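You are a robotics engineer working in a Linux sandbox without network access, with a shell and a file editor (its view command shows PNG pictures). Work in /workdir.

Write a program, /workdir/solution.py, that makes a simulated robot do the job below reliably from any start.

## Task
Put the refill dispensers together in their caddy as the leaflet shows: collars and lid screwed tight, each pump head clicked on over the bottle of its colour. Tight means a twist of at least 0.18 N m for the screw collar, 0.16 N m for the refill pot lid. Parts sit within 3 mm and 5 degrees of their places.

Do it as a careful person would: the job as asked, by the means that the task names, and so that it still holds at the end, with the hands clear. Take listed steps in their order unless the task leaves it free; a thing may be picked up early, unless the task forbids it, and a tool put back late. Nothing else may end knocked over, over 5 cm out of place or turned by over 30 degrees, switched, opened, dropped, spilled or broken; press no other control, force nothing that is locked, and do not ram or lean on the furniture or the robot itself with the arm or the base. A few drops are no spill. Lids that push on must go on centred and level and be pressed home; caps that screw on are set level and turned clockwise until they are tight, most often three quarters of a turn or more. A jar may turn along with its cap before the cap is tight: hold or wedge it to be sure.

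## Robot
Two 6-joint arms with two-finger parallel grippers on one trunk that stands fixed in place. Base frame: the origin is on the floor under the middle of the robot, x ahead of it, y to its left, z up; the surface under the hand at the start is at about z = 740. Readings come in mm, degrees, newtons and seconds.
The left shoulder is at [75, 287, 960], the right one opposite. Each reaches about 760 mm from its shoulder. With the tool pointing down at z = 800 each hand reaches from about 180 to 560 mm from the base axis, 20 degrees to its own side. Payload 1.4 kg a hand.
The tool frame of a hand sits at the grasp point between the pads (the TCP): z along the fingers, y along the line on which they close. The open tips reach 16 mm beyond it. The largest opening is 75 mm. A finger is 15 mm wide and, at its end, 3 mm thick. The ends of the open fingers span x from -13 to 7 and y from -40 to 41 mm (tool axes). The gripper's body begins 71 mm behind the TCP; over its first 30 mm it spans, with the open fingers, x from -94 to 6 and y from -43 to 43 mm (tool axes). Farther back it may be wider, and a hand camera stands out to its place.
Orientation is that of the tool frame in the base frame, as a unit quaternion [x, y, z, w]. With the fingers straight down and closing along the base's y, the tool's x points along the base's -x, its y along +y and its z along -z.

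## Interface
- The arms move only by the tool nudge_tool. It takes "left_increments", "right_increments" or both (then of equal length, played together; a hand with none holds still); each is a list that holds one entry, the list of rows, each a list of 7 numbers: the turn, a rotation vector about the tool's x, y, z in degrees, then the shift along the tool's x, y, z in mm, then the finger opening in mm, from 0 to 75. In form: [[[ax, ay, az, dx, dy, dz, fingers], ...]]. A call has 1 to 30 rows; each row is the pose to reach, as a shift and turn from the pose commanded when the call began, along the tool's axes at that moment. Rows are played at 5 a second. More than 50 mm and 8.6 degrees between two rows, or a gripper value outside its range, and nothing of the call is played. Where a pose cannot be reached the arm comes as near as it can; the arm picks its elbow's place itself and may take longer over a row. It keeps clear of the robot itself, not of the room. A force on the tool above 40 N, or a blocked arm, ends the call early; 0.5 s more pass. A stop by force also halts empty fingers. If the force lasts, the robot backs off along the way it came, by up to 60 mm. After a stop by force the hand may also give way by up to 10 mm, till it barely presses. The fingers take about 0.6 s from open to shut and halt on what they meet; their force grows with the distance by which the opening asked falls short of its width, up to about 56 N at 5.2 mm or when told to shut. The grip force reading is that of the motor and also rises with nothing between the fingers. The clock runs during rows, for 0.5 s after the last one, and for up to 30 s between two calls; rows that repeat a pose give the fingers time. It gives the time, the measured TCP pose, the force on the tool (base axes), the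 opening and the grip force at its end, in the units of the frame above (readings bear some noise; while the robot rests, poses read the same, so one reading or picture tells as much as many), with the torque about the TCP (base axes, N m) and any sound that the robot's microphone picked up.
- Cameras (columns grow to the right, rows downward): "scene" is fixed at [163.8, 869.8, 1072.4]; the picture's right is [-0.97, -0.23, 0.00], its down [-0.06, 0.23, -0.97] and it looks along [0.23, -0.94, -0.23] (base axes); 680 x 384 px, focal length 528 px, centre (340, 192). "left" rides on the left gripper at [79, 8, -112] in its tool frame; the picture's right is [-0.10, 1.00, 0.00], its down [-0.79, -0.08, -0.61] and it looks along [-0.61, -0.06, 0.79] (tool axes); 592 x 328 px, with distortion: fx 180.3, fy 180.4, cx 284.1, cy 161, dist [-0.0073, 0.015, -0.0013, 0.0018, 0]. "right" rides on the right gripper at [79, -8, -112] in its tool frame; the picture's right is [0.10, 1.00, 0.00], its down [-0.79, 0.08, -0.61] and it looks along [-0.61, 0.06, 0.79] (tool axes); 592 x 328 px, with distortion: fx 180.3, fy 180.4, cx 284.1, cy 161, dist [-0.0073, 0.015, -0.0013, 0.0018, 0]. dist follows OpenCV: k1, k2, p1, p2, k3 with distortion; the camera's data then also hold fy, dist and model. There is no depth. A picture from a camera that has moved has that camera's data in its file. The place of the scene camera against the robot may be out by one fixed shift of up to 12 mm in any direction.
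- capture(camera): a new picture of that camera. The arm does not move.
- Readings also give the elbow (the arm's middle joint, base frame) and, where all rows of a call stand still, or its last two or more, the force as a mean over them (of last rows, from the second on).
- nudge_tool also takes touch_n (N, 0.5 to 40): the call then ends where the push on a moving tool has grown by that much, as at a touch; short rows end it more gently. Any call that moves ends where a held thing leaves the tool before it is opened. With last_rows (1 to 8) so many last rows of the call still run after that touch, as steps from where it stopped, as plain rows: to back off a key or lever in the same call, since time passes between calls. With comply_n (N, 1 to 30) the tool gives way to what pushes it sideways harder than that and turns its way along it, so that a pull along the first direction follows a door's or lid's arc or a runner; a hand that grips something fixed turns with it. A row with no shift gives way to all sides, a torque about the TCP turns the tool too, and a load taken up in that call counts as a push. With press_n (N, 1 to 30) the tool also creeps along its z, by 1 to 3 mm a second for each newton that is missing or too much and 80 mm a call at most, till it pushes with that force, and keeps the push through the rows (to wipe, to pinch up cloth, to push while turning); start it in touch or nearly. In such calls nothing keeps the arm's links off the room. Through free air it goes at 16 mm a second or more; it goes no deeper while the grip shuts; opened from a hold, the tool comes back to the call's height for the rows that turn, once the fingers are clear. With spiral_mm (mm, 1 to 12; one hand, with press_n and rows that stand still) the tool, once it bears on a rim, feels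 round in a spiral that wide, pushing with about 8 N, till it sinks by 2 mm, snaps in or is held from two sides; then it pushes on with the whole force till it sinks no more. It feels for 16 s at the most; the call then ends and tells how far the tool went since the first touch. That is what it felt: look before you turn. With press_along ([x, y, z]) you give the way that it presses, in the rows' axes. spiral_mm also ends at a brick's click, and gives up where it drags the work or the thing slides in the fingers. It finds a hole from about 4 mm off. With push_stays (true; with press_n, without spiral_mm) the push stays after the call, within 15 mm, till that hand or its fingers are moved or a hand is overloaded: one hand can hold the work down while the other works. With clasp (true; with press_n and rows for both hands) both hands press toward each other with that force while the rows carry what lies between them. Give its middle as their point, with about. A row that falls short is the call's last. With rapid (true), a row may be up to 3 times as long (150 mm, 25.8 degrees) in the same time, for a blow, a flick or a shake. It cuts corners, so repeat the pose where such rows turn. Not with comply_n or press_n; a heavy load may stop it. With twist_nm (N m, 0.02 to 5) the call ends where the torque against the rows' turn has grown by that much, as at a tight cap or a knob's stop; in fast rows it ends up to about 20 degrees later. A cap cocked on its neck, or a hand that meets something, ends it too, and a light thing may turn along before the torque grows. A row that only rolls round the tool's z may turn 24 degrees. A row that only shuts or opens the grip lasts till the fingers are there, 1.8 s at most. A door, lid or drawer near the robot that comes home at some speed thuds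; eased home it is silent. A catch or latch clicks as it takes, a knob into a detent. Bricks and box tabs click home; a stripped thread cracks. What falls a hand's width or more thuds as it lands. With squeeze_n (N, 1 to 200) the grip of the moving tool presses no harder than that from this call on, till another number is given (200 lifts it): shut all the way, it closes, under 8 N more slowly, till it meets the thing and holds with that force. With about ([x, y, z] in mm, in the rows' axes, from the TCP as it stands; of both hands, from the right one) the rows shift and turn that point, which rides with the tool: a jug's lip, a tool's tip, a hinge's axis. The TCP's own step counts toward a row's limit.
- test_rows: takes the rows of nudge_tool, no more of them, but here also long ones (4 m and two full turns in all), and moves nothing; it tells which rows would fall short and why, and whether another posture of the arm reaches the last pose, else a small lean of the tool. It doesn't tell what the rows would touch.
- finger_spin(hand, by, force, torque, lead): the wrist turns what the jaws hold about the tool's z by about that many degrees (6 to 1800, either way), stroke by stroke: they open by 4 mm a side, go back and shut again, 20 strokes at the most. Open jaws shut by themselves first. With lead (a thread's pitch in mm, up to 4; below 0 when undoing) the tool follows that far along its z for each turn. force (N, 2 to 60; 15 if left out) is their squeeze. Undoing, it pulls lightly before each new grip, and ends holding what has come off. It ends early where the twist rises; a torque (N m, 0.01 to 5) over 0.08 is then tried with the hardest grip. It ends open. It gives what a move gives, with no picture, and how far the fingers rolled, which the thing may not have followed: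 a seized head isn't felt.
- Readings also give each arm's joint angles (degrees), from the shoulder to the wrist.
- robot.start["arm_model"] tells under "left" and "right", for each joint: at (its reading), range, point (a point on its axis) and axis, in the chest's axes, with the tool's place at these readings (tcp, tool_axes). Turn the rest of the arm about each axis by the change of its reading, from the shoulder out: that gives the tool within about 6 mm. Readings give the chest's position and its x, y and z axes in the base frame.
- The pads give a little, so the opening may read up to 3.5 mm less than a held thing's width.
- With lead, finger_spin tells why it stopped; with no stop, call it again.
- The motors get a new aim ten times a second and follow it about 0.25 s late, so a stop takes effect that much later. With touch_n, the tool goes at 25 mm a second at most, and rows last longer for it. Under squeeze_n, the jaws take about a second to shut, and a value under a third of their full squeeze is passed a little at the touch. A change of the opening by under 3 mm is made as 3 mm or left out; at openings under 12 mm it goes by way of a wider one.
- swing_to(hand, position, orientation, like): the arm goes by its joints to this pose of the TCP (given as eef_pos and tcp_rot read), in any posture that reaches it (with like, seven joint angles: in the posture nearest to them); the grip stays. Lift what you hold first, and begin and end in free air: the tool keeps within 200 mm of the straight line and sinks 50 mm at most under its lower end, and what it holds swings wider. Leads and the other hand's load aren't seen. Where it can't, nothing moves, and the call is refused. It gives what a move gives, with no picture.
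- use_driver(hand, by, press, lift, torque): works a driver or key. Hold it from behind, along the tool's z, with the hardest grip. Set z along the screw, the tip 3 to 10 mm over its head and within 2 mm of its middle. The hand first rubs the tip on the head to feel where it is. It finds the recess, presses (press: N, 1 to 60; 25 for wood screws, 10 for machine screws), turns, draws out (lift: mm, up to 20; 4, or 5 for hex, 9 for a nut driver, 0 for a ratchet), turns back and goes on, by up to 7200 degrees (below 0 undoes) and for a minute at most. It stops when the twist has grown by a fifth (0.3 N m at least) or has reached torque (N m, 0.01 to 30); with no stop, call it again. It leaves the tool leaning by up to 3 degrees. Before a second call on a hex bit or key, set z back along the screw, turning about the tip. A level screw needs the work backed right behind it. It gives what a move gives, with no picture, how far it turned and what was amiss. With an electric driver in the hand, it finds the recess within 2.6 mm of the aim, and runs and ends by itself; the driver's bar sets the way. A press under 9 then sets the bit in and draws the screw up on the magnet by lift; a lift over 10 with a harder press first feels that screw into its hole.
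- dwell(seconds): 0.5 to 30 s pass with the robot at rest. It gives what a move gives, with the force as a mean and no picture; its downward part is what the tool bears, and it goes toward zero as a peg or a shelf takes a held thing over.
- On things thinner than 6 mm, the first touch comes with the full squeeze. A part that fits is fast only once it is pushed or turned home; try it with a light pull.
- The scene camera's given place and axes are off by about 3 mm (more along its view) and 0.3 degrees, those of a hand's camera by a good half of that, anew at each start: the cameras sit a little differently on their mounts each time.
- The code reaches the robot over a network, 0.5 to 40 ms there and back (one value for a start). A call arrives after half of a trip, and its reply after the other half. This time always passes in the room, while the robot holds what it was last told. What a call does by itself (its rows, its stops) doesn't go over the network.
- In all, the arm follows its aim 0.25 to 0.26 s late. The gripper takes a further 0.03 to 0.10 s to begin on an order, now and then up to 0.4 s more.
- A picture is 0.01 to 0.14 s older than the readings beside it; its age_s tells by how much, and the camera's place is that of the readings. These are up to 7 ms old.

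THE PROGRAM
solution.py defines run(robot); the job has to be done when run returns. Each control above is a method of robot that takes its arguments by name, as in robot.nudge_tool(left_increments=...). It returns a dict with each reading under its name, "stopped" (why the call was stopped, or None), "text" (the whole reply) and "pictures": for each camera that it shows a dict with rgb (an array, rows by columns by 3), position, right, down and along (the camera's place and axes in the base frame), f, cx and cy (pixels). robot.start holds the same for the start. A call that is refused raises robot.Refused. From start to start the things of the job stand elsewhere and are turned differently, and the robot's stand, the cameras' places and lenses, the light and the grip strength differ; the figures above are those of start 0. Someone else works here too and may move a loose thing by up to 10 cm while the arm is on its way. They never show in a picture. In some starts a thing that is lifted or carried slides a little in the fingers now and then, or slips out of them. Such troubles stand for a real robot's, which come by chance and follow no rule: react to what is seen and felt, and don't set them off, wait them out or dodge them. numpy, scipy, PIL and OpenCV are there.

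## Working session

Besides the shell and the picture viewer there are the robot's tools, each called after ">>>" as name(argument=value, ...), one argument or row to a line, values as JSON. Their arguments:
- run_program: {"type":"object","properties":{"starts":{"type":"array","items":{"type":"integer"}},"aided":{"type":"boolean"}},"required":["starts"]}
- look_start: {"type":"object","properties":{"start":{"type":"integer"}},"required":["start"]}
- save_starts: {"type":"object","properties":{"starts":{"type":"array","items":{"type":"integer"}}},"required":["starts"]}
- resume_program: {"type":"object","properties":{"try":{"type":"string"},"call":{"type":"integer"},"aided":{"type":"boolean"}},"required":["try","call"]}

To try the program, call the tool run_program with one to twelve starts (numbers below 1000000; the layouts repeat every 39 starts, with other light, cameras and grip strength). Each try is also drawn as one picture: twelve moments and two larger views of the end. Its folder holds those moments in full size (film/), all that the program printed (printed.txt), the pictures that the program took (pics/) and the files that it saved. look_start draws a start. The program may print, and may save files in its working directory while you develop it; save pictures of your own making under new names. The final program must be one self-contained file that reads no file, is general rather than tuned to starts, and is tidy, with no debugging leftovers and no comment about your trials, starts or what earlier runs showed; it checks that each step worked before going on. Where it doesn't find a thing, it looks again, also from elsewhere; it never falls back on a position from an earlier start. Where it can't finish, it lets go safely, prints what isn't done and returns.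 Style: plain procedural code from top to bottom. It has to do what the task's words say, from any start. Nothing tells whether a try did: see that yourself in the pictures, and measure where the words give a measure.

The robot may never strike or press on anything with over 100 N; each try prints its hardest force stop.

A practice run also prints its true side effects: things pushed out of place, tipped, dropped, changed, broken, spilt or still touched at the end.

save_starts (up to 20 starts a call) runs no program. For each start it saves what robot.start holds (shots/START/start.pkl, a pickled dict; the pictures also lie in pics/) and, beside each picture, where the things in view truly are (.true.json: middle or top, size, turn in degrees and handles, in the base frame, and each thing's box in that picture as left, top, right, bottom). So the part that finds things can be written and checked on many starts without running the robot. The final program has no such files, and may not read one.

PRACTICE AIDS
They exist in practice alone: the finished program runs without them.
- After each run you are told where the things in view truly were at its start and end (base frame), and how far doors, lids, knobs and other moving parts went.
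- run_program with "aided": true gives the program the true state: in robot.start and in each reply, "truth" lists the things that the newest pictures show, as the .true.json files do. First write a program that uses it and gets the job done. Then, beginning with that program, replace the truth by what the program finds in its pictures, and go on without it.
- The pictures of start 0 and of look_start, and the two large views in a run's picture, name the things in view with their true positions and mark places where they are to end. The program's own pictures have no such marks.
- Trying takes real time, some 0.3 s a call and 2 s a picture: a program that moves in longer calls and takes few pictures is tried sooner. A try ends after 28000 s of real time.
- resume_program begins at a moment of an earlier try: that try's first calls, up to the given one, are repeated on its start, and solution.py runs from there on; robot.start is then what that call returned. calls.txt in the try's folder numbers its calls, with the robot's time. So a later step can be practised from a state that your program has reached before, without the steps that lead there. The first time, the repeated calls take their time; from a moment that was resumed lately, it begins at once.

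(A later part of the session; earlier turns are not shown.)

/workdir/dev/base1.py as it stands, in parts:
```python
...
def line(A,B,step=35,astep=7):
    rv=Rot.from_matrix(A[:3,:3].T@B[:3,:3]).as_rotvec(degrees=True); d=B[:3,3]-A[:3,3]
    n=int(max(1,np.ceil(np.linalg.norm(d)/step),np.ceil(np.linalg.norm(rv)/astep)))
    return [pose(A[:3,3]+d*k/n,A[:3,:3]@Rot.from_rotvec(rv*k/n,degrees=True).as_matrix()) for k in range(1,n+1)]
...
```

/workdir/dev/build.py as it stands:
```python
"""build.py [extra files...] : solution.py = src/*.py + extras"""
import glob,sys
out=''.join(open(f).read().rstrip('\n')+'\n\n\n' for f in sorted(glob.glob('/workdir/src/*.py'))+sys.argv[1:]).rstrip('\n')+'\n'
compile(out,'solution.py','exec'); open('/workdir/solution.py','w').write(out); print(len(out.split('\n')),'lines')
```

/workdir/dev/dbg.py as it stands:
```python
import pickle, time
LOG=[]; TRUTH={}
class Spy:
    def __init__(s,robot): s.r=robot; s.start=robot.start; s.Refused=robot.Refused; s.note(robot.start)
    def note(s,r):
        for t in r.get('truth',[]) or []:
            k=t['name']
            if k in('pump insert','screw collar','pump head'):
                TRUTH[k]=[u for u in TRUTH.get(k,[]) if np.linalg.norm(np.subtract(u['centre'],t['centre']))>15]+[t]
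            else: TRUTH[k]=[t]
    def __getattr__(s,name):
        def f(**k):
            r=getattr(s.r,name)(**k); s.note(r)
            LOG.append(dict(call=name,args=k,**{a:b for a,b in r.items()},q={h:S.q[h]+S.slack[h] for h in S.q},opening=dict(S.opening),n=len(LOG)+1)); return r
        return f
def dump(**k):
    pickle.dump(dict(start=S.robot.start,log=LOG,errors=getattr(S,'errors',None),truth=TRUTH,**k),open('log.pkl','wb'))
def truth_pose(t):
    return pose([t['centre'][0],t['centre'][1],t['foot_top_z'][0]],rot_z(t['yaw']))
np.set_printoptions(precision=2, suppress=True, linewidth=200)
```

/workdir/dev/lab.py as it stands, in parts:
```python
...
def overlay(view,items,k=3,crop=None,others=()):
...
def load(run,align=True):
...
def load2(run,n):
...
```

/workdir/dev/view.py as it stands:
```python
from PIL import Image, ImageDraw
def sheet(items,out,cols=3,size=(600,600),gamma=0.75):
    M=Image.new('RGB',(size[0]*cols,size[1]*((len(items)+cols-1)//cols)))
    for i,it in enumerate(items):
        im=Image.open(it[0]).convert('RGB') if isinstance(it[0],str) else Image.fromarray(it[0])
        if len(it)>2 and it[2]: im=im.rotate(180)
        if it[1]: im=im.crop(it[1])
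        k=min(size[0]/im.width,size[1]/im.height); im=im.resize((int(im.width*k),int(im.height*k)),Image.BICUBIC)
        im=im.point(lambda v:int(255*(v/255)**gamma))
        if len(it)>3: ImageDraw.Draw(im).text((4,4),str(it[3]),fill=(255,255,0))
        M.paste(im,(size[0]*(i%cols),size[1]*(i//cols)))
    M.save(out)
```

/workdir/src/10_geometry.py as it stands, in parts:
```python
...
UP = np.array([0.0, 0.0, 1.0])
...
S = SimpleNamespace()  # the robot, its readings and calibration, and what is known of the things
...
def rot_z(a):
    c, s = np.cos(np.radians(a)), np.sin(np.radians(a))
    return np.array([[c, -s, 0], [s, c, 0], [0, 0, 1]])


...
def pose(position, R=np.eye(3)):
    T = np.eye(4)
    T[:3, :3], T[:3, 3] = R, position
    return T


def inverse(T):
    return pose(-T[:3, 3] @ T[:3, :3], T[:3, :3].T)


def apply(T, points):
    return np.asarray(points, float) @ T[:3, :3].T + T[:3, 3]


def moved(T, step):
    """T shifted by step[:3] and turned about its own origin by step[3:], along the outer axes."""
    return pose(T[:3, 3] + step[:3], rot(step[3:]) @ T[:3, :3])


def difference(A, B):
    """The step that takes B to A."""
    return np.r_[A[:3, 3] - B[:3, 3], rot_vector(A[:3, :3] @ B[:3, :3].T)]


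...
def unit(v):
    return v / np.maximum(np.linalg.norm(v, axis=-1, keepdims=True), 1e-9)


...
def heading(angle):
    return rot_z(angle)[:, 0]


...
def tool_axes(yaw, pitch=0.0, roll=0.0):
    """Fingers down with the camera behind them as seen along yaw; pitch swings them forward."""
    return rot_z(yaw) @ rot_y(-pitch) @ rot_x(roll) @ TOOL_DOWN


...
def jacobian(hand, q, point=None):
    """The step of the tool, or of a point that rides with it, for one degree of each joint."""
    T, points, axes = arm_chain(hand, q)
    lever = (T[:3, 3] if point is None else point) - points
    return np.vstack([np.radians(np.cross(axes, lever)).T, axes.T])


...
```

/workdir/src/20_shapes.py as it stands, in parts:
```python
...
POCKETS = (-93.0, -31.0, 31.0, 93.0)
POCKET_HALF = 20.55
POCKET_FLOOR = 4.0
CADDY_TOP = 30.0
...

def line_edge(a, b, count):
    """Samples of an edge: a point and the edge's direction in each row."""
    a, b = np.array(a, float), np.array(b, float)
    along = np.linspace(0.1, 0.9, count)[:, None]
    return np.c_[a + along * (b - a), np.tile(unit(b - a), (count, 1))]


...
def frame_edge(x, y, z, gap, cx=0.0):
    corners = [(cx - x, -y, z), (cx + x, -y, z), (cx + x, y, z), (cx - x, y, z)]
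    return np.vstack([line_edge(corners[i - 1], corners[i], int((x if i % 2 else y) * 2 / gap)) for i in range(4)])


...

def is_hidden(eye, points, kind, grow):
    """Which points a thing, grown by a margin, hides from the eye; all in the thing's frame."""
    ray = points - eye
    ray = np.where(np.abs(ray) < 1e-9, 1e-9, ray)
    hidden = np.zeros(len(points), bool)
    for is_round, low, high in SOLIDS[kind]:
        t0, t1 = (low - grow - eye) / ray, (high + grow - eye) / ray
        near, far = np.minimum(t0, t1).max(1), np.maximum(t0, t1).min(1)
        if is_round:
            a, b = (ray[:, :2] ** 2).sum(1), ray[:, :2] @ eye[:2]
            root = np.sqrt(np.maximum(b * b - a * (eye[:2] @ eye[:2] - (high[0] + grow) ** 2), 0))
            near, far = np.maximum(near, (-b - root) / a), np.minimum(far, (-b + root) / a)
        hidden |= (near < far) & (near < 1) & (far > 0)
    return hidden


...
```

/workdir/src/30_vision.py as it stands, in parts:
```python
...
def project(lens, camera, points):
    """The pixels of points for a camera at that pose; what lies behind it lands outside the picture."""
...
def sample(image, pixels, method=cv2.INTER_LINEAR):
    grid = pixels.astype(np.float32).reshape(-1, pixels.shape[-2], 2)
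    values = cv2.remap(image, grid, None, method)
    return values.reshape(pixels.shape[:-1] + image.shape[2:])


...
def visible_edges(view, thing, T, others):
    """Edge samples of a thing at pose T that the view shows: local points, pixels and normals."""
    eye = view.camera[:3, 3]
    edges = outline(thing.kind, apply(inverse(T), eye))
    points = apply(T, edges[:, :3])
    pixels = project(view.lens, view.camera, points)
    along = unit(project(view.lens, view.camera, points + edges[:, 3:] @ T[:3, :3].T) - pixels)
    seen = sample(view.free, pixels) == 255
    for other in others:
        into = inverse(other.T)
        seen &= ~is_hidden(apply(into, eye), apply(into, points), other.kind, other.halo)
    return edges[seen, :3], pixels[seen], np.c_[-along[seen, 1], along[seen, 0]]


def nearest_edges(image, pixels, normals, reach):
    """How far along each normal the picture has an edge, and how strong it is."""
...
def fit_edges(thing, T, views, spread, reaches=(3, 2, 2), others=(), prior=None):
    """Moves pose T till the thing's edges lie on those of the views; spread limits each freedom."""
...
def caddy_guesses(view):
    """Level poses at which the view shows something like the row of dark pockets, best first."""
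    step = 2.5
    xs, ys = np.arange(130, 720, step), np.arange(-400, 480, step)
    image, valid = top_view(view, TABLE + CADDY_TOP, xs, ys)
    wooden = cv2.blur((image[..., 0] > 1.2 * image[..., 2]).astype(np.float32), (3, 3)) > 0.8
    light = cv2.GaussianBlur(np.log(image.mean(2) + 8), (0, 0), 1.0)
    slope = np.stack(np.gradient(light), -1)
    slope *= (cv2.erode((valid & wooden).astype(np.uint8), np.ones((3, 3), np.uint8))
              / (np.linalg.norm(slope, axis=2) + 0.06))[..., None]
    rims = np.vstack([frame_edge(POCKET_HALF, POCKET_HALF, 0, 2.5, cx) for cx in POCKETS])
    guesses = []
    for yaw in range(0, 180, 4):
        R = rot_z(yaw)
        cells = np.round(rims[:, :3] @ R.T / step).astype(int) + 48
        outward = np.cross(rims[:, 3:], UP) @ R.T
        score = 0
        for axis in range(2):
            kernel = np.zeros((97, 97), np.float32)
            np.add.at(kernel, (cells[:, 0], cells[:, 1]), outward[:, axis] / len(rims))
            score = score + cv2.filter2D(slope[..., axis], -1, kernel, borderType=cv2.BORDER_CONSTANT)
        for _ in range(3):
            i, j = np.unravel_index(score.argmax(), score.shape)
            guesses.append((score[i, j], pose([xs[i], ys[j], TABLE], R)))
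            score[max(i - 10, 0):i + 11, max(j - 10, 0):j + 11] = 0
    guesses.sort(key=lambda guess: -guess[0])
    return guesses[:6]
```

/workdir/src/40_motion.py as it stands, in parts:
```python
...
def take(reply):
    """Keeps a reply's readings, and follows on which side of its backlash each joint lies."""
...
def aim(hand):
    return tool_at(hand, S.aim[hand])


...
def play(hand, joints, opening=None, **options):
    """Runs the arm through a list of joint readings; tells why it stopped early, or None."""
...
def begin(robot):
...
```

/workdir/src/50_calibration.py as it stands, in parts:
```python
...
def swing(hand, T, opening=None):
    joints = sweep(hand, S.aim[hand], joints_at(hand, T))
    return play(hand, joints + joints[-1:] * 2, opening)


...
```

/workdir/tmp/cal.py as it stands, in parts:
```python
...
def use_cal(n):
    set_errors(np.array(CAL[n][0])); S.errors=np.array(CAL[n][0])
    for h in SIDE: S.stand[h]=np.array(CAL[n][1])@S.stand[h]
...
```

View /workdir/tmp/a.png

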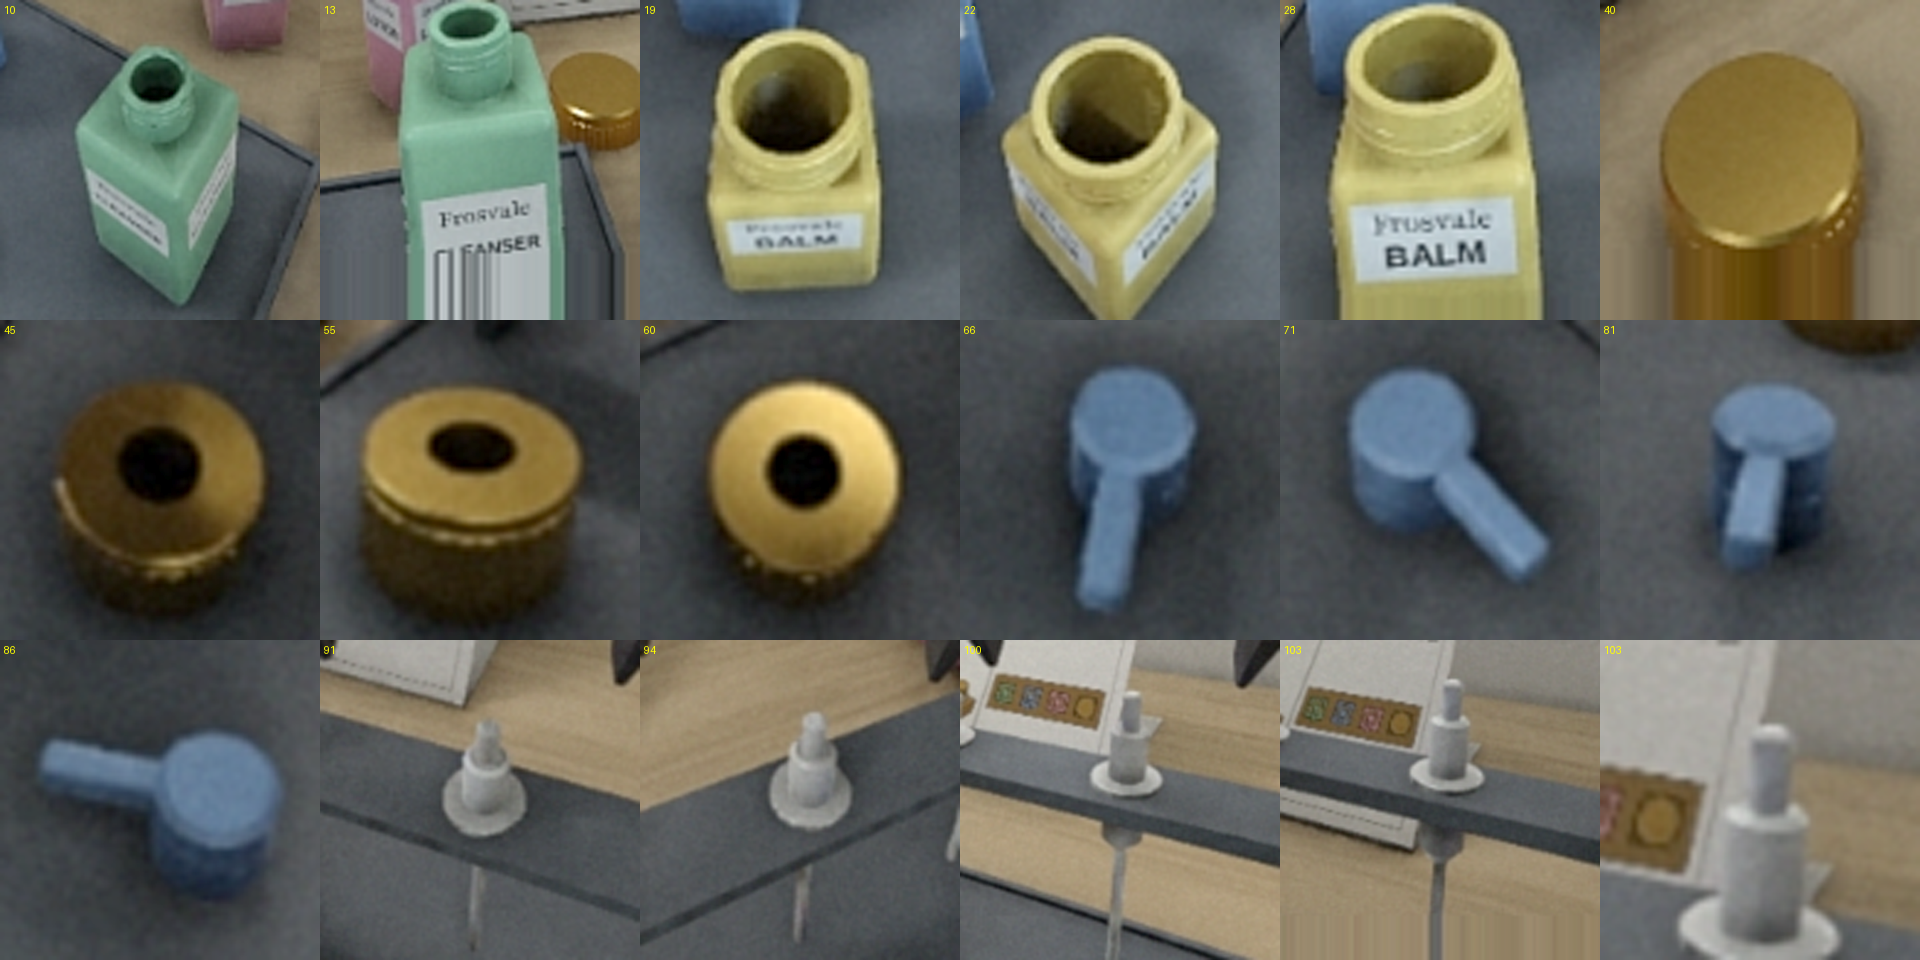

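```bash
cd /workdir; export OMP_NUM_THREADS=1 OPENBLAS_NUM_THREADS=1; python3 - <<'E'
s=open('src/20_shapes.py').read()
a=s.index('def line_edge'); b=s.index('def is_hidden')
new='''def edge_rows(points, along, first, second, radius, crease):
    """Edge samples: core point, direction, the two faces' normals, rounding, and whether the fold shows."""
    count = len(points)
    columns = [np.broadcast_to(v, (count, 3)) for v in (points, along, first, second)]
    return np.c_[np.hstack(columns), np.full(count, radius), np.full(count, crease)]


def spaced(a, b, gap):
    a, b = np.array(a, float), np.array(b, float)
    count = max(int(np.linalg.norm(b - a) / gap), 2)
    return a + np.linspace(0.1, 0.9, count)[:, None] * (b - a), unit(b - a)


def ring(radius, z, gap, face=1, wall=1, rounding=0.0, crease=True):
    """A round rim between a face that looks up or down and a wall that looks out or in."""
    out = np.array([heading(a) for a in np.linspace(0, 360, int(2 * np.pi * radius / gap), endpoint=False)])
    core = (radius - wall * rounding) * out + (z - face * rounding) * UP
    return edge_rows(core, np.cross(UP, out), face * UP, wall * out, rounding, crease)


def flanks(radius, z0, z1, gap):
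    points, along = spaced((0, 0, z0), (0, 0, z1), gap)
    return np.vstack([edge_rows(points, along, 0.0, 0.0, side * radius, False) for side in (-1, 1)])


def frame(x, y, z, gap, cx=0.0, cy=0.0, face=1, wall=1, rounding=0.0, crease=True):
    """A square rim, as ring gives a round one."""
    rows = []
    for turn, reach, half in ((0, x, y), (90, y, x), (180, x, y), (270, y, x)):
        out, across = heading(turn), heading(turn + 90) * (half - rounding)
        middle = [cx, cy, z - face * rounding] + out * (reach - wall * rounding)
        rows.append(edge_rows(*spaced(middle - across, middle + across, gap), face * UP, wall * out, rounding, crease))
    return np.vstack(rows)


def jar(shoulder_z, top, neck, mouth, label, foot, rounding):
    rows = [frame(20, 20, shoulder_z, 4, rounding=rounding, crease=False),
            frame(20, 20, foot, 3, face=-1, rounding=rounding, crease=False),
            ring(neck, top, 3, crease=False), ring(mouth, top, 2.5, wall=-1), flanks(neck, shoulder_z + 1, top - 1, 3)]
    half, low, high = label
    for turn in range(0, 360, 90):
        out, across = heading(turn), heading(turn + 90)
        corner = (20 - rounding) * (out + across)
        rows.append(edge_rows(*spaced(corner + UP * foot, corner + UP * shoulder_z, 4), out, across, rounding, False))
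        corners = [20 * out + a * across + z * UP for a, z in ((-half, low), (half, low), (half, high), (-half, high))]
        rows += [edge_rows(*spaced(corners[i - 1], corners[i], 3.5), out, out, 0.0, True) for i in range(4)]
    return np.vstack(rows)


def cap(radius, top, rounding, gap):
    return np.vstack([ring(radius, top, gap, rounding=rounding, crease=False), flanks(radius, 1, top - 1, gap),
                      ring(radius, 0, gap, face=-1, crease=False)])


def nozzle(half, end, low, high):
    return np.vstack([frame(half, (end - 9) / 2, z, 1.6, cy=-(end + 9) / 2, face=face, crease=False)
                      for z, face in ((low, -1), (high, 1))])


def make_edges(d):
    return {
        "caddy": np.vstack([frame(POCKET_HALF, POCKET_HALF, CADDY_TOP, 6, cx, wall=-1) for cx in POCKETS]
                           + [frame(128, 38, CADDY_TOP, 9)]),
        "bottle": jar(d['b_sh'], d['b_top'], d['b_neck'], d['b_mouth'], (d['b_lw'], d['b_l0'], d['b_l1']), d['b_foot'], d['b_r']),
        "pot": jar(d['p_sh'], d['p_top'], d['p_neck'], d['p_mouth'], (d['p_lw'], d['p_l0'], d['p_l1']), d['p_foot'], d['p_r']),
        "lid": cap(d['l_R'], d['l_top'], d['l_r'], 3),
        "collar": np.vstack([cap(d['c_R'], d['c_top'], d['c_r'], 2.5), ring(d['c_hole'], d['c_top'], 1.5, wall=-1)]),
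        "head": np.vstack([cap(d['h_R'], d['h_top'], d['h_r'], 1.8), nozzle(d['h_nw'], d['h_ne'], d['h_n0'], d['h_n1'])]),
        "insert": np.vstack([flanks(d['i_tube'], 0, d['i_z1'], 4), flanks(d['i_low'], d['i_z1'], d['i_z2'], 3),
                             ring(d['i_fl'], d['i_z3'], 2, crease=False), ring(d['i_fl'], d['i_z2'], 2, face=-1, crease=False),
                             flanks(d['i_body'], d['i_z3'], d['i_z4'], 2), ring(d['i_body'], d['i_z4'], 2, crease=False),
                             flanks(d['i_stem'], d['i_z4'], d['i_top'], 2), ring(d['i_stem'], d['i_top'], 1.5, rounding=0.5, crease=False)]),
    }


DIM = dict(b_sh=80, b_top=94, b_neck=11, b_mouth=8, b_lw=15.5, b_l0=41, b_l1=63, b_foot=4, b_r=3,
           p_sh=43, p_top=56, p_neck=18.5, p_mouth=15, p_lw=15.5, p_l0=20, p_l1=36, p_foot=4, p_r=3,
           l_R=22, l_top=16, l_r=1.5, c_R=14.7, c_top=17, c_r=1.5, c_hole=6.0,
           h_R=9, h_top=18, h_r=1, h_nw=3.3, h_ne=26, h_n0=12, h_n1=18,
           i_tube=1.8, i_z1=62, i_low=6, i_z2=80, i_fl=11, i_z3=81.5, i_body=5.5, i_z4=97, i_stem=2.7, i_top=109)
EDGES = make_edges(DIM)


def outline(kind, eye):
    """Points and directions of the edges that a thing shows to an eye, all in the thing's frame."""
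    core, along, first, second, rest = np.split(EDGES[kind], [3, 6, 9, 12], axis=1)
    ray = unit(eye - core)
    facing = np.array([(first * ray).sum(1), (second * ray).sum(1)])
    aside, middle = unit(np.cross(along, ray)), first + second
    aside *= np.where((aside * middle).sum(1) < 0, -1, 1)[:, None]
    both = facing.min(0) > 0.12
    points = core + rest[:, :1] * np.where(both[:, None], unit(middle), aside)
    shown = np.where(both, rest[:, 1] > 0, (facing.max(0) > 0.12) | ~middle.any(1))
    return points, along, shown & ~is_hidden(eye, points, kind, -1.5)


'''
s=s[:a]+new+s[b:]
s=s.replace('POCKET_FLOOR = 4.0','POCKET_FLOOR = 8.0')
open('src/20_shapes.py','w').write(s)
s=open('src/30_vision.py').read()
s=s.replace('''    edges = outline(thing.kind, apply(inverse(T), eye))
    points = apply(T, edges[:, :3])
''','''    local, directions, shown = outline(thing.kind, apply(inverse(T), eye))
    points = apply(T, local)
''').replace("points + edges[:, 3:] @ T[:3, :3].T","points + directions @ T[:3, :3].T").replace("seen = sample(view.free, pixels) == 255","seen = shown & (sample(view.free, pixels) == 255)").replace("return edges[seen, :3], pixels[seen]","return local[seen], pixels[seen]")
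s=s.replace('''np.vstack([frame_edge(POCKET_HALF, POCKET_HALF, 0, 2.5, cx) for cx in POCKETS])''','''np.vstack([frame(POCKET_HALF, POCKET_HALF, 0, 2.5, cx) for cx in POCKETS])''').replace("outward = np.cross(rims[:, 3:], UP) @ R.T","outward = rims[:, 9:12] @ R.T")
open('src/30_vision.py','w').write(s)
E
cat > tmp/dims.py <<'E'
exec(open('dev/lab.py').read())
D,V=load2('010_start5',5); D2,V2=load2('008_start5',5)
cases=dict(bottle=('b_',pose([460,285,748]),[V[n] for n in (4,7,10,13,16)]+[V2[36],V2[39]],dict(b_top=.01)),pot=('p_',pose([389,383,748],rot_z(100)),[V[n] for n in (19,22,25,28,31)],dict(p_top=.01)),
 lid=('l_',pose([541,226,740]),[V[n] for n in (34,37,40,13)],dict(l_top=.3,l_R=.3)),collar=('c_',pose([410,-135,748]),[V[n] for n in (45,50,55,60)],dict(c_top=.3,c_R=.3)),
 head=('h_',pose([355.5,-275,748],rot_z(-90)),[V[n] for n in (66,71,76,81,86)],dict(h_top=.3,h_R=.2)),insert=('i_',pose([481,-205,758]),[V[n] for n in (91,94,97,100,103)],dict(i_z2=.01,i_top=.3,i_fl=.2)))
out=[]
for kind,(pre,T0,views,sd) in cases.items():
    th=SimpleNamespace(kind=kind); keys=[k for k in DIM if k.startswith(pre)]; d0=np.array([DIM[k] for k in keys],float)
    Ts=[fit_edges(th,T0,[v],[3,3,2,.3,.3,2],(6,4,3,2)).T for v in views]
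    for it in range(6):
        EDGES=make_edges(DIM); n=len(keys); H=np.zeros((n+6*len(views),)*2); b=np.zeros(len(H))
        for i,v in enumerate(views):
            T=Ts[i]; eye=apply(inverse(T),v.camera[:3,3]); P,al,sh=outline(kind,eye); uv=project(v.lens,v.camera,apply(T,P)); sh&=sample(v.free,uv)==255
            t=unit(project(v.lens,v.camera,apply(T,P+al))-uv); nn=np.c_[-t[:,1],t[:,0]]; d,s=nearest_edges(v.image,uv,nn,2); w=sh*np.clip(s/22,0,1)**2/(1+(d/.5)**2)/.4**2
            J=np.zeros((len(P),len(H)))
            for j,k in enumerate(keys):
                for e in (1e-4,-1e-4):
                    E2=make_edges({**DIM,k:DIM[k]+e})
                    if E2[kind].shape==EDGES[kind].shape: break
                E1=EDGES; EDGES=E2; P2=outline(kind,eye)[0]; EDGES=E1
                J[:,j]=np.clip(((project(v.lens,v.camera,apply(T,P2))-uv)*nn).sum(1)/e,-5,5)
            for j,e in enumerate(np.eye(6)): J[:,n+6*i+j]=100*((project(v.lens,v.camera,apply(moved(T,.01*e),P))-uv)*nn).sum(1)
            H+=J.T@(J*w[:,None]); b+=J.T@(w*d); pw=1/np.array([2,2,2,.3,.3,2])**2; sl=slice(n+6*i,n+6*i+6); H[sl,sl]+=np.diag(pw); b[sl]+=pw*difference(T0,T)
        pw=1/np.array([sd.get(k,1.5) for k in keys])**2; H[:n,:n]+=np.diag(pw); b[:n]+=pw*(d0-[DIM[k] for k in keys])
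        x=np.linalg.solve(H,b)
        for j,k in enumerate(keys): DIM[k]+=x[j]
        Ts=[moved(T,x[n+6*i:n+6*i+6]) for i,T in enumerate(Ts)]
    EDGES=make_edges(DIM)
    print(kind,', '.join(f'{k}={DIM[k]:.2f}({e:.2f})' for k,e in zip(keys,np.sqrt(np.diag(np.linalg.inv(H)))))); print(np.array([difference(T,T0)[:3] for T in Ts]).ravel())
    for i in (0,1,3): out.append((overlay(views[i],[(th,Ts[i])],6,8),None,False,views[i].n))
sheet(out,'tmp/a.png',6,(320,360),.8)
E
python3 tmp/dims.py
```

```text
Traceback (most recent call last):
  File "/workdir/tmp/dims.py", line 21, in <module>
    J[:,j]=np.clip(((project(v.lens,v.camera,apply(T,P2))-uv)*nn).sum(1)/e,-5,5)
                     ~~~~~~~~~~~~~~~~~~~~~~~~~~~~~~~~~~~~^~~
ValueError: operands could not be broadcast together with shapes (311,2) (315,2) 
```

View /workdir/tmp/a.png

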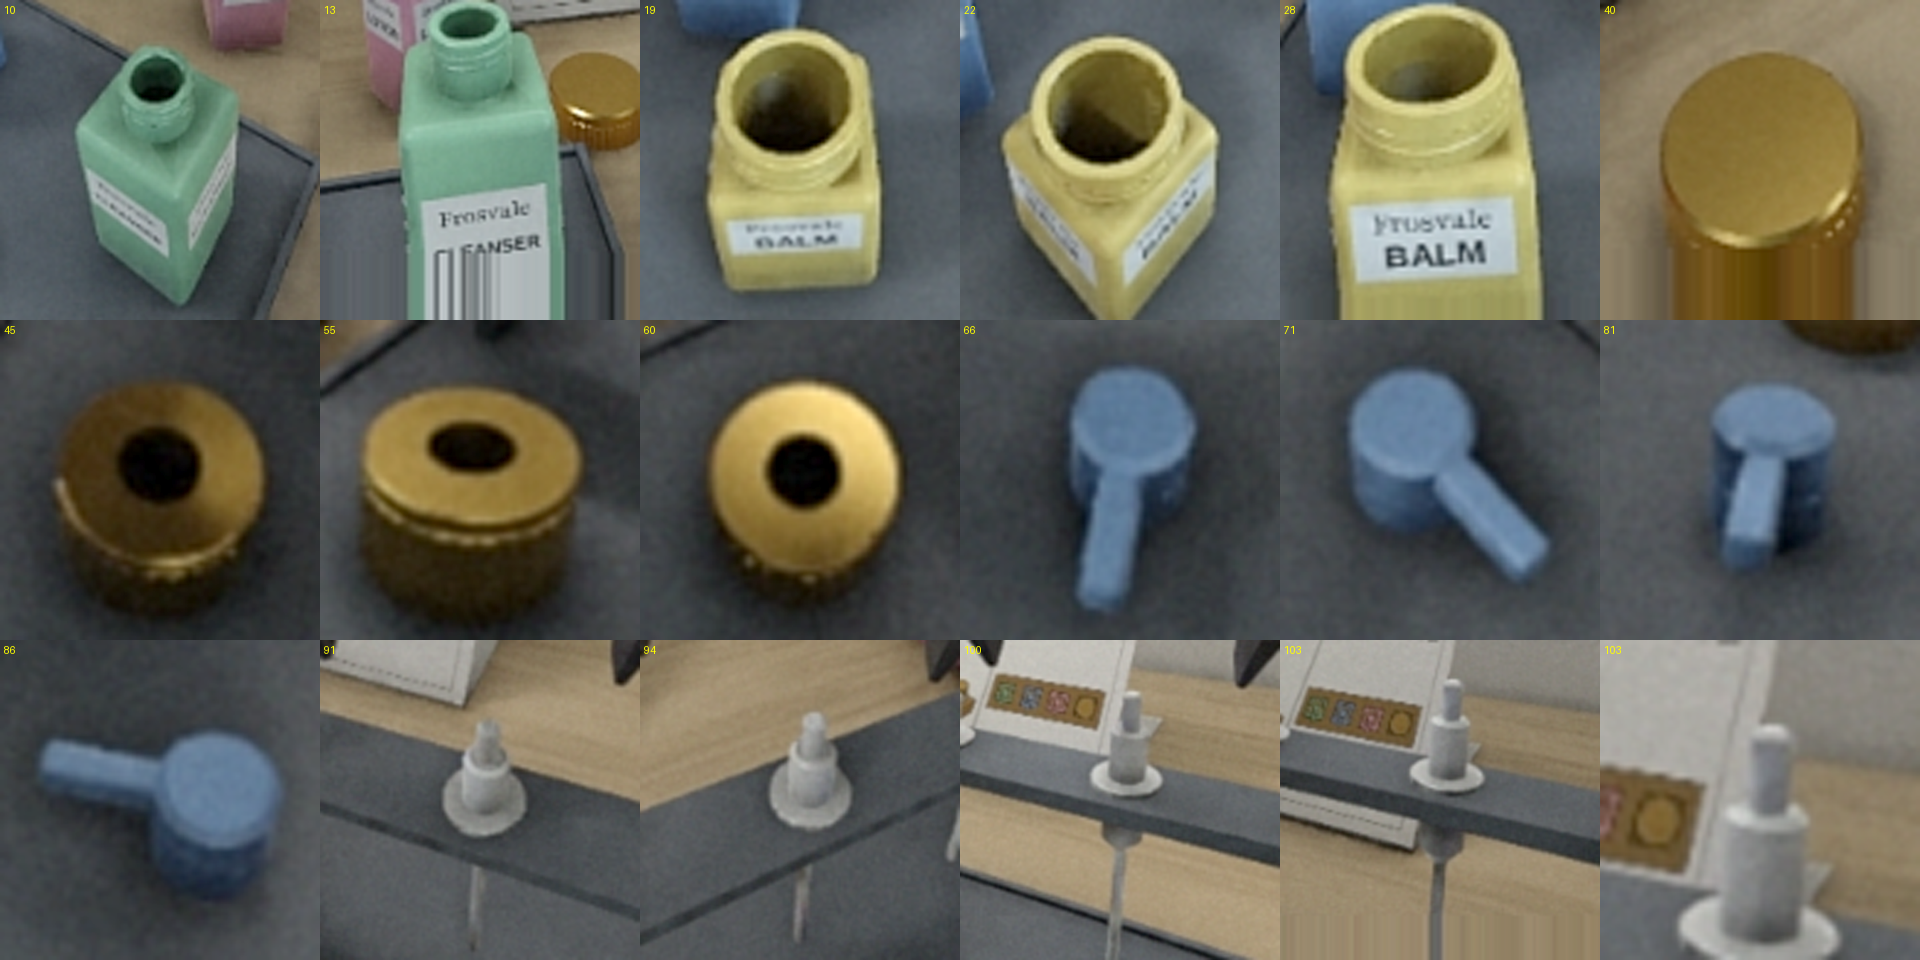

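```bash
cd /workdir; export OMP_NUM_THREADS=1 OPENBLAS_NUM_THREADS=1; sed -i "s/^out=\[\]/out=[]; DIM={k:v+.013*(i%7+1) for i,(k,v) in enumerate(DIM.items())}; EDGES=make_edges(DIM)/" tmp/dims.py; python3 tmp/dims.py
```

```text
bottle b_sh=78.77(0.25), b_top=94.03(0.01), b_neck=11.12(0.05), b_mouth=7.73(0.04), b_lw=15.43(0.05), b_l0=40.00(0.22), b_l1=62.03(0.15), b_foot=1.57(0.30), b_r=5.23(0.19)
[ 0.58  0.98  1.78  0.73  1.51  3.08  0.9  -0.28  2.55 -0.96  0.64  1.28  0.58  2.09  4.31 -0.02  1.35  1.63  0.34  1.42  0.35]
pot p_sh=45.15(0.27), p_top=56.05(0.01), p_neck=17.79(0.06), p_mouth=14.26(0.05), p_lw=15.54(0.08), p_l0=23.98(0.27), p_l1=37.99(0.19), p_foot=1.61(0.33), p_r=4.78(0.23)
[1.65 1.39 1.57 1.69 1.96 1.58 2.21 0.8  2.07 0.76 1.22 0.7  2.28 1.47 1.11]
lid l_R=21.48(0.11), l_top=16.07(0.27), l_r=-0.23(0.57)
[ 0.83  0.19  1.37  1.35 -1.15 -0.59  0.97 -0.13  0.26  0.71 -0.85 -0.85]
collar c_R=15.12(0.10), c_top=16.95(0.17), c_r=0.10(0.20), c_hole=6.26(0.05)
[-1.71 -0.19 -0.21 -0.72  0.33 -0.38 -2.05  0.88 -0.9  -0.85 -0.65 -0.33]
head h_R=9.07(0.06), h_top=17.86(0.26), h_r=2.89(0.47), h_nw=3.03(0.05), h_ne=25.83(0.18), h_n0=11.94(0.31), h_n1=15.78(0.26)
[-1.08 -0.22 -1.24 -0.14 -1.12 -1.76 -1.58  0.66 -0.47 -0.32 -0.54 -1.43 -0.99  0.31 -0.8 ]
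insert i_tube=2.14(0.05), i_z1=62.08(1.50), i_low=6.57(0.15), i_z2=80.01(0.01), i_fl=11.38(0.08), i_z3=80.57(0.16), i_body=6.08(0.05), i_z4=96.25(0.17), i_stem=2.93(0.05), i_top=108.21(0.17)
[-1.07 -0.87 -1.1  -1.03 -2.83 -0.28 -1.51  0.86 -1.14  0.82 -0.74 -0.51  1.8  -0.43 -1.49]
```

View /workdir/tmp/a.png

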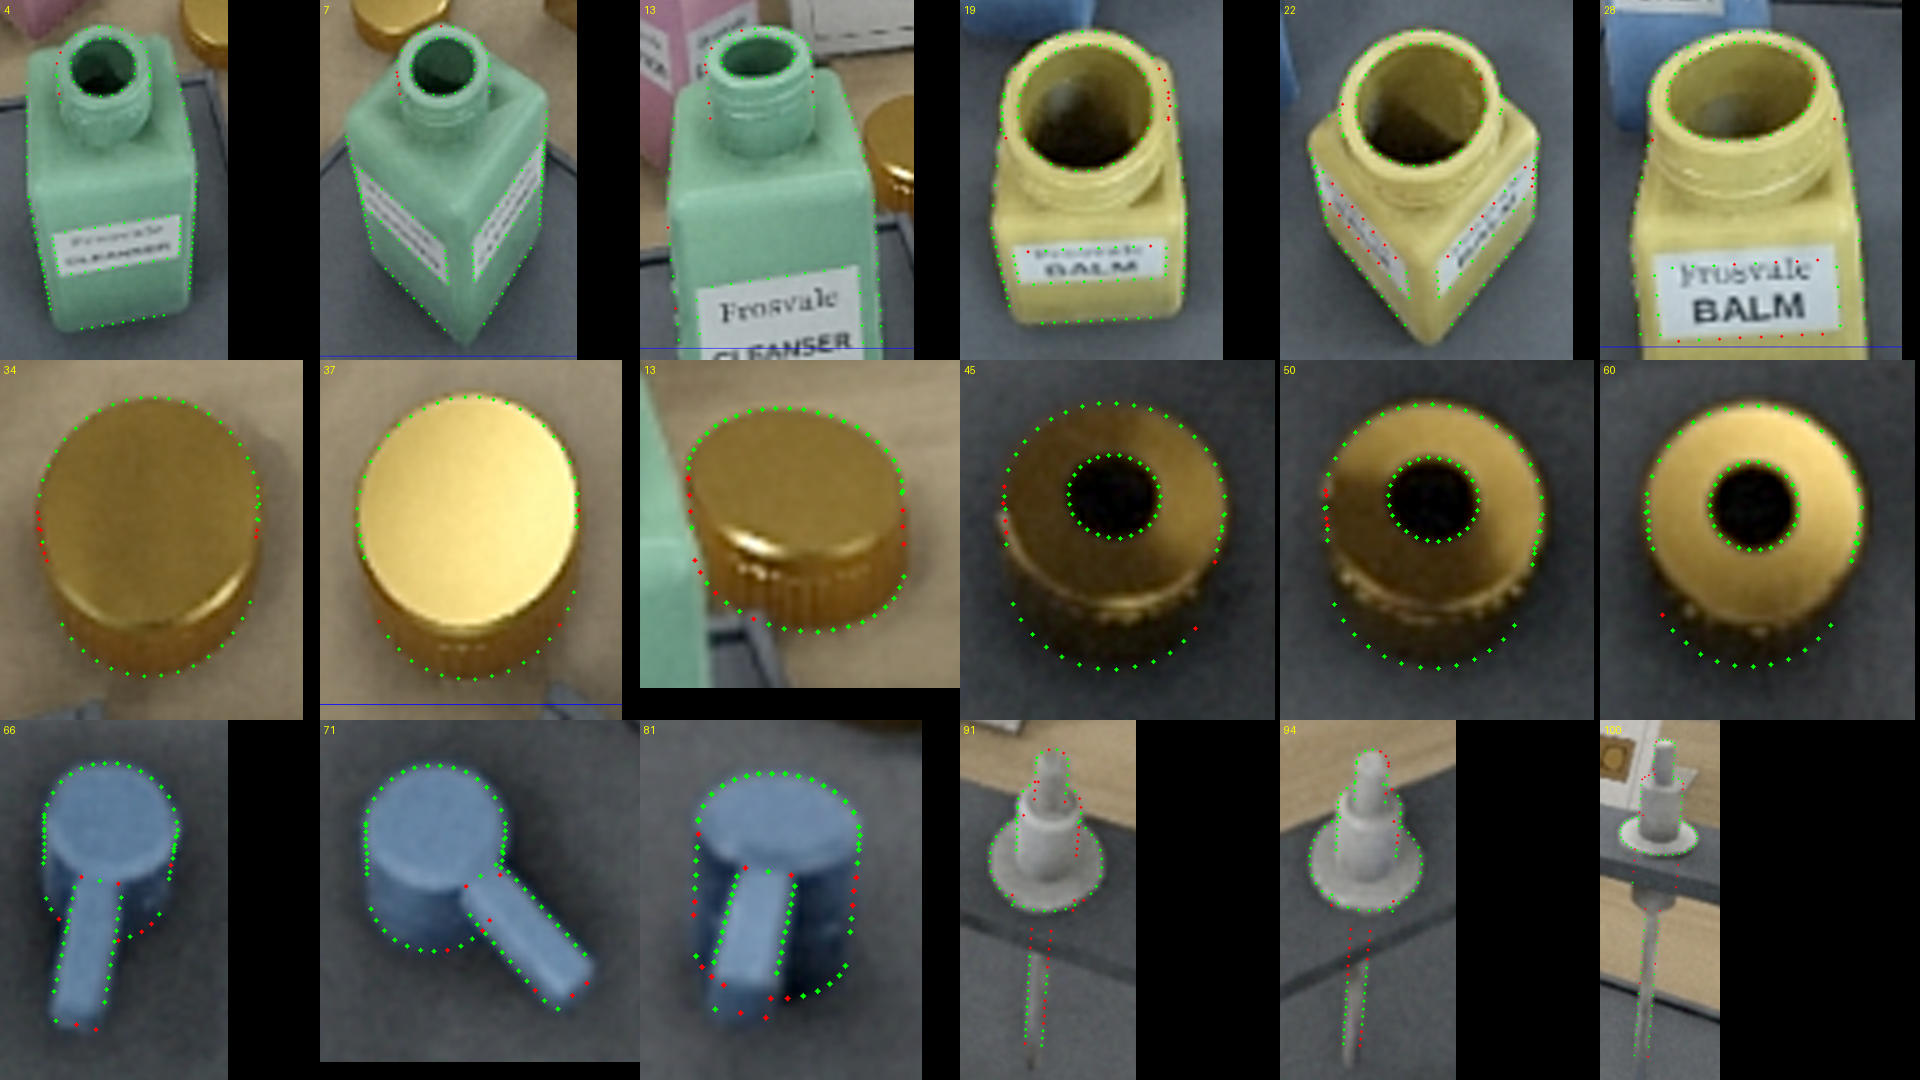

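```bash
cd /workdir; export OMP_NUM_THREADS=1 OPENBLAS_NUM_THREADS=1; python3 - <<'E'
import re
s=open('src/20_shapes.py').read()
a=s.index('DIM = dict'); b=s.index('EDGES = make')
s=s[:a]+'''DIM = dict(b_sh=79.0, b_top=94, b_neck=11.1, b_mouth=7.7, b_lw=15.45, b_l0=40.1, b_l1=62.1, b_foot=1.8, b_r=5,
           p_sh=45.1, p_top=56, p_neck=17.8, p_mouth=14.25, p_lw=15.5, p_l0=25, p_l1=41, p_foot=1.8, p_r=5,
           l_R=21.7, l_top=16, l_r=0.5, c_R=15, c_top=17, c_r=0.3, c_hole=6.25,
           h_R=9, h_top=18, h_r=2.5, h_nw=3.0, h_ne=26, h_n0=11.5, h_n1=16,
           i_tube=2.0, i_z1=62, i_low=6.5, i_z2=80, i_fl=11.25, i_z3=81, i_body=6, i_z4=96.5, i_stem=2.9, i_top=108.5)
'''+s[b:]
open('src/20_shapes.py','w').write(s)
E
python3 tmp/dims.py | grep ^pot
cat > dev/x1.py <<'E'
def run(robot):
    begin(Spy(robot)); use_cal(5); rng=np.random.default_rng(0); R=[]
    try:
        h='left'; T=pose([340,80,880],tool_axes(-40,15)); swing(h,T); q0=S.aim[h].copy()
        for mode in range(5):
            for k in range(50):
                a=S.aim[h].copy(); qb=S.q[h].copy()
                d=rng.normal(0,[.3,.3,1,1,.3][mode],6)-.3*(a-q0)
                if mode==4: d[3:]=0
                n=[1,6,1,8,2][mode]
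                play(h,[a+d*(i+1)/n for i in range(n)]+[a+d]*(mode==4)); qa=S.q[h].copy()
                if k%5==0: take(robot.dwell(seconds=1))
                R.append((mode,a,qb,a+d,qa,S.q[h].copy()))
    finally: LOG.clear(); dump(R=R)
E
python3 dev/build.py dev/dbg.py dev/cal.py dev/x1.py
```

```text
pot p_sh=45.37(0.27), p_top=56.05(0.01), p_neck=17.73(0.06), p_mouth=14.21(0.05), p_lw=15.53(0.08), p_l0=24.56(0.20), p_l1=41.05(0.17), p_foot=1.80(0.32), p_r=5.12(0.21)
757 lines
```

>>> run_program(
  starts=[5,14],
)

```text
start 5: the program ran to its end; ended at 400 s after 301 calls; force stops 0; side effects: none; picture: runs/011_start5/film.png
truly, at the start (base frame, mm): bottle caddy middle [443.0, 62.0, 755.0], turned -95.0 degrees; cleanser dispenser middle [460.0, 285.0, 795.0], turned -90.0 degrees; pump insert middle [480.0, -135.0, 812.0], turned -90.0 degrees; toner dispenser middle [460.0, 415.0, 795.0], turned -90.0 degrees; pump insert middle [480.0, -205.0, 812.0], turned -90.0 degrees; lotion dispenser middle [571.0, 306.0, 787.0], turned 39.0 degrees; pump insert middle [480.0, -275.0, 812.0], turned -90.0 degrees; refill pot middle [389.0, 383.0, 776.0], turned 100.0 degrees; screw collar middle [410.0, -135.0, 756.0], turned -90.0 degrees; pump head middle [375.0, -203.0, 757.0], turned 147.0 degrees; screw collar middle [435.0, -201.0, 756.0], turned -96.0 degrees; pump head middle [347.0, -275.0, 757.0], turned -90.0 degrees; screw collar middle [423.0, -284.0, 756.0], turned 42.0 degrees; pump head middle [303.0, -174.0, 749.0], turned 61.0 degrees; refill pot lid middle [541.0, 226.0, 748.0], turned -99.0 degrees; bottle board middle [415.0, 350.0, 745.0], turned -90.0 degrees
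truly, at the end (base frame, mm): bottle caddy middle [443.0, 62.0, 755.0], turned -95.0 degrees; cleanser dispenser middle [460.0, 285.0, 795.0], turned -90.0 degrees; pump insert middle [480.0, -135.0, 812.0], turned -90.0 degrees; toner dispenser middle [460.0, 415.0, 795.0], turned -90.0 degrees; pump insert middle [480.0, -205.0, 812.0], turned -90.0 degrees; lotion dispenser middle [571.0, 306.0, 787.0], turned 39.0 degrees; pump insert middle [480.0, -275.0, 812.0], turned -90.0 degrees; refill pot middle [389.0, 383.0, 776.0], turned 100.0 degrees; screw collar middle [410.0, -135.0, 756.0], turned -90.0 degrees; pump head middle [375.0, -203.0, 757.0], turned 147.0 degrees; screw collar middle [435.0, -201.0, 756.0], turned -96.0 degrees; pump head middle [347.0, -275.0, 757.0], turned -90.0 degrees; screw collar middle [423.0, -284.0, 756.0], turned 42.0 degrees; pump head middle [303.0, -174.0, 749.0], turned 61.0 degrees; refill pot lid middle [541.0, 226.0, 748.0], turned -99.0 degrees; bottle board middle [415.0, 350.0, 745.0], turned -90.0 degrees

start 14: the program ran to its end; ended at 395 s after 301 calls; force stops 0; side effects: none; picture: runs/011_start14/film.png
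truly, at the start (base frame, mm): bottle caddy middle [420.0, 107.0, 755.0], turned 138.0 degrees; cleanser dispenser middle [549.0, 410.0, 787.0], turned -66.0 degrees; pump insert middle [480.0, -85.0, 812.0], turned -90.0 degrees; toner dispenser middle [460.0, 465.0, 795.0], turned -90.0 degrees; pump insert middle [480.0, -155.0, 812.0], turned -90.0 degrees; lotion dispenser middle [557.0, 304.0, 787.0], turned 89.0 degrees; pump insert middle [480.0, -225.0, 812.0], turned -90.0 degrees; refill pot middle [369.0, 407.0, 776.0], turned 128.0 degrees; screw collar middle [346.0, -93.0, 756.0], turned 129.0 degrees; pump head middle [436.0, -125.0, 757.0], turned -78.0 degrees; screw collar middle [570.0, -124.0, 748.0], turned -89.0 degrees; pump head middle [347.0, -225.0, 757.0], turned -90.0 degrees; screw collar middle [410.0, -176.0, 756.0], turned 6.0 degrees; pump head middle [376.0, -275.0, 749.0], turned -175.0 degrees; refill pot lid middle [367.0, 325.0, 756.0], turned 79.0 degrees; bottle board middle [415.0, 400.0, 745.0], turned -90.0 degrees
truly, at the end (base frame, mm): bottle caddy middle [420.0, 107.0, 755.0], turned 138.0 degrees; cleanser dispenser middle [549.0, 410.0, 787.0], turned -66.0 degrees; pump insert middle [480.0, -85.0, 812.0], turned -90.0 degrees; toner dispenser middle [460.0, 465.0, 795.0], turned -90.0 degrees; pump insert middle [480.0, -155.0, 812.0], turned -90.0 degrees; lotion dispenser middle [557.0, 304.0, 787.0], turned 89.0 degrees; pump insert middle [480.0, -225.0, 812.0], turned -90.0 degrees; refill pot middle [369.0, 407.0, 776.0], turned 128.0 degrees; screw collar middle [346.0, -93.0, 756.0], turned 129.0 degrees; pump head middle [436.0, -125.0, 757.0], turned -78.0 degrees; screw collar middle [570.0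, -124.0, 748.0], turned -89.0 degrees; pump head middle [347.0, -225.0, 757.0], turned -90.0 degrees; screw collar middle [410.0, -176.0, 756.0], turned 6.0 degrees; pump head middle [376.0, -275.0, 749.0], turned -175.0 degrees; refill pot lid middle [367.0, 325.0, 756.0], turned 79.0 degrees; pump board middle [415.0, -155.0, 789.0], turned -90.0 degrees
```

```bash
cd /workdir; export OMP_NUM_THREADS=1 OPENBLAS_NUM_THREADS=1; cat >> dev/lab.py <<'E'
def scatter(xs,ys,lim,title,size=300):
    im=np.full((size,size,3),255,np.uint8); f=lambda v,l:int(size/2+v/l*size/2)
    for g in np.arange(-5,5,.5): cv2.line(im,(f(g,lim[0]),0),(f(g,lim[0]),size),(220,)*3 if g else (0,0,0)); cv2.line(im,(0,f(g,lim[1])),(size,f(g,lim[1])),(220,)*3 if g else (0,0,0))
    for (x,y),c in zip(zip(xs,ys),[(255,0,0),(0,0,255),(0,160,0),(0,0,0)]):
        for a,b in zip(x,y): cv2.circle(im,(f(a,lim[0]),f(-b,lim[1])),2,c,-1)
    cv2.putText(im,title,(4,14),0,.45,(0,0,0)); return im
E
cat > tmp/a.py <<'E'
exec(open('dev/lab.py').read())
out=[]
RR=[pickle.load(open(f'runs/011_start{n}/log.pkl','rb'))['R'] for n in(5,14)]
for mode in range(5):
    M=[np.array([r[1:] for r in R if r[0]==mode]) for R in RR]
    for j in range(6):
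        out.append((scatter([m[:,2,j]-m[:,1,j] for m in M],[m[:,3,j]-m[:,1,j] for m in M],(2,2),f'mode{mode} J{j+1} moved vs cmd-q',240),None))
    for m in M:
        J=jacobian('left',m[0,0]); print(mode,'lag sd',(m[:,3]-m[:,2]).std(0),'mean',(m[:,3]-m[:,2]).mean(0),'cart',((m[:,3]-m[:,2])@J.T).std(0)[:3],'creep',(m[::5,4]-m[::5,3]).std(0))
sheet(out,'tmp/a.png',6,(240,240),1)
E
python3 tmp/a.py
```

```text
0 lag sd [0.13 0.24 0.22 0.22 0.18 0.15] mean [-0.03  0.03  0.1  -0.05  0.04 -0.02] cart [1.   0.92 1.54] creep [0.05 0.03 0.01 0.03 0.06 0.05]
0 lag sd [0.11 0.21 0.2  0.21 0.18 0.15] mean [ 0.01  0.05 -0.01  0.02  0.02  0.03] cart [0.88 0.93 1.47] creep [0.02 0.03 0.02 0.03 0.04 0.01]
1 lag sd [0.13 0.21 0.17 0.18 0.19 0.15] mean [ 0.01 -0.04  0.06 -0.01 -0.01  0.06] cart [0.64 0.8  1.11] creep [0.01 0.01 0.01 0.02 0.03 0.  ]
1 lag sd [0.12 0.22 0.18 0.2  0.2  0.15] mean [-0.02  0.04  0.04 -0.06 -0.07  0.06] cart [0.84 0.75 1.12] creep [0.07 0.02 0.01 0.01 0.03 0.04]
2 lag sd [0.16 0.3  0.24 0.22 0.21 0.18] mean [ 0.    0.03  0.03 -0.   -0.01  0.02] cart [1.42 1.04 2.06] creep [0.06 0.02 0.02 0.03 0.05 0.04]
2 lag sd [0.17 0.31 0.22 0.23 0.23 0.22] mean [ 0.06  0.04  0.06 -0.04  0.01  0.06] cart [1.23 0.96 1.9 ] creep [0.03 0.04 0.05 0.06 0.07 0.03]
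3 lag sd [0.14 0.29 0.21 0.23 0.26 0.19] mean [ 0.03  0.01  0.1  -0.03  0.03  0.12] cart [0.88 1.01 1.66] creep [0.03 0.02 0.02 0.03 0.05 0.03]
3 lag sd [0.16 0.27 0.14 0.19 0.23 0.23] mean [0.05 0.03 0.02 0.   0.05 0.08] cart [0.96 1.08 1.58] creep [0.06 0.01 0.02 0.02 0.06 0.04]
4 lag sd [0.13 0.22 0.19 0.16 0.05 0.1 ] mean [ 0.03  0.03  0.16 -0.1   0.04  0.06] cart [0.92 0.9  1.25] creep [0.04 0.01 0.01 0.01 0.05 0.03]
4 lag sd [0.12 0.21 0.13 0.14 0.06 0.1 ] mean [ 0.06  0.05  0.06 -0.01  0.03  0.12] cart [0.71 0.69 1.03] creep [0.01 0.01 0.01 0.02 0.03 0.01]
```

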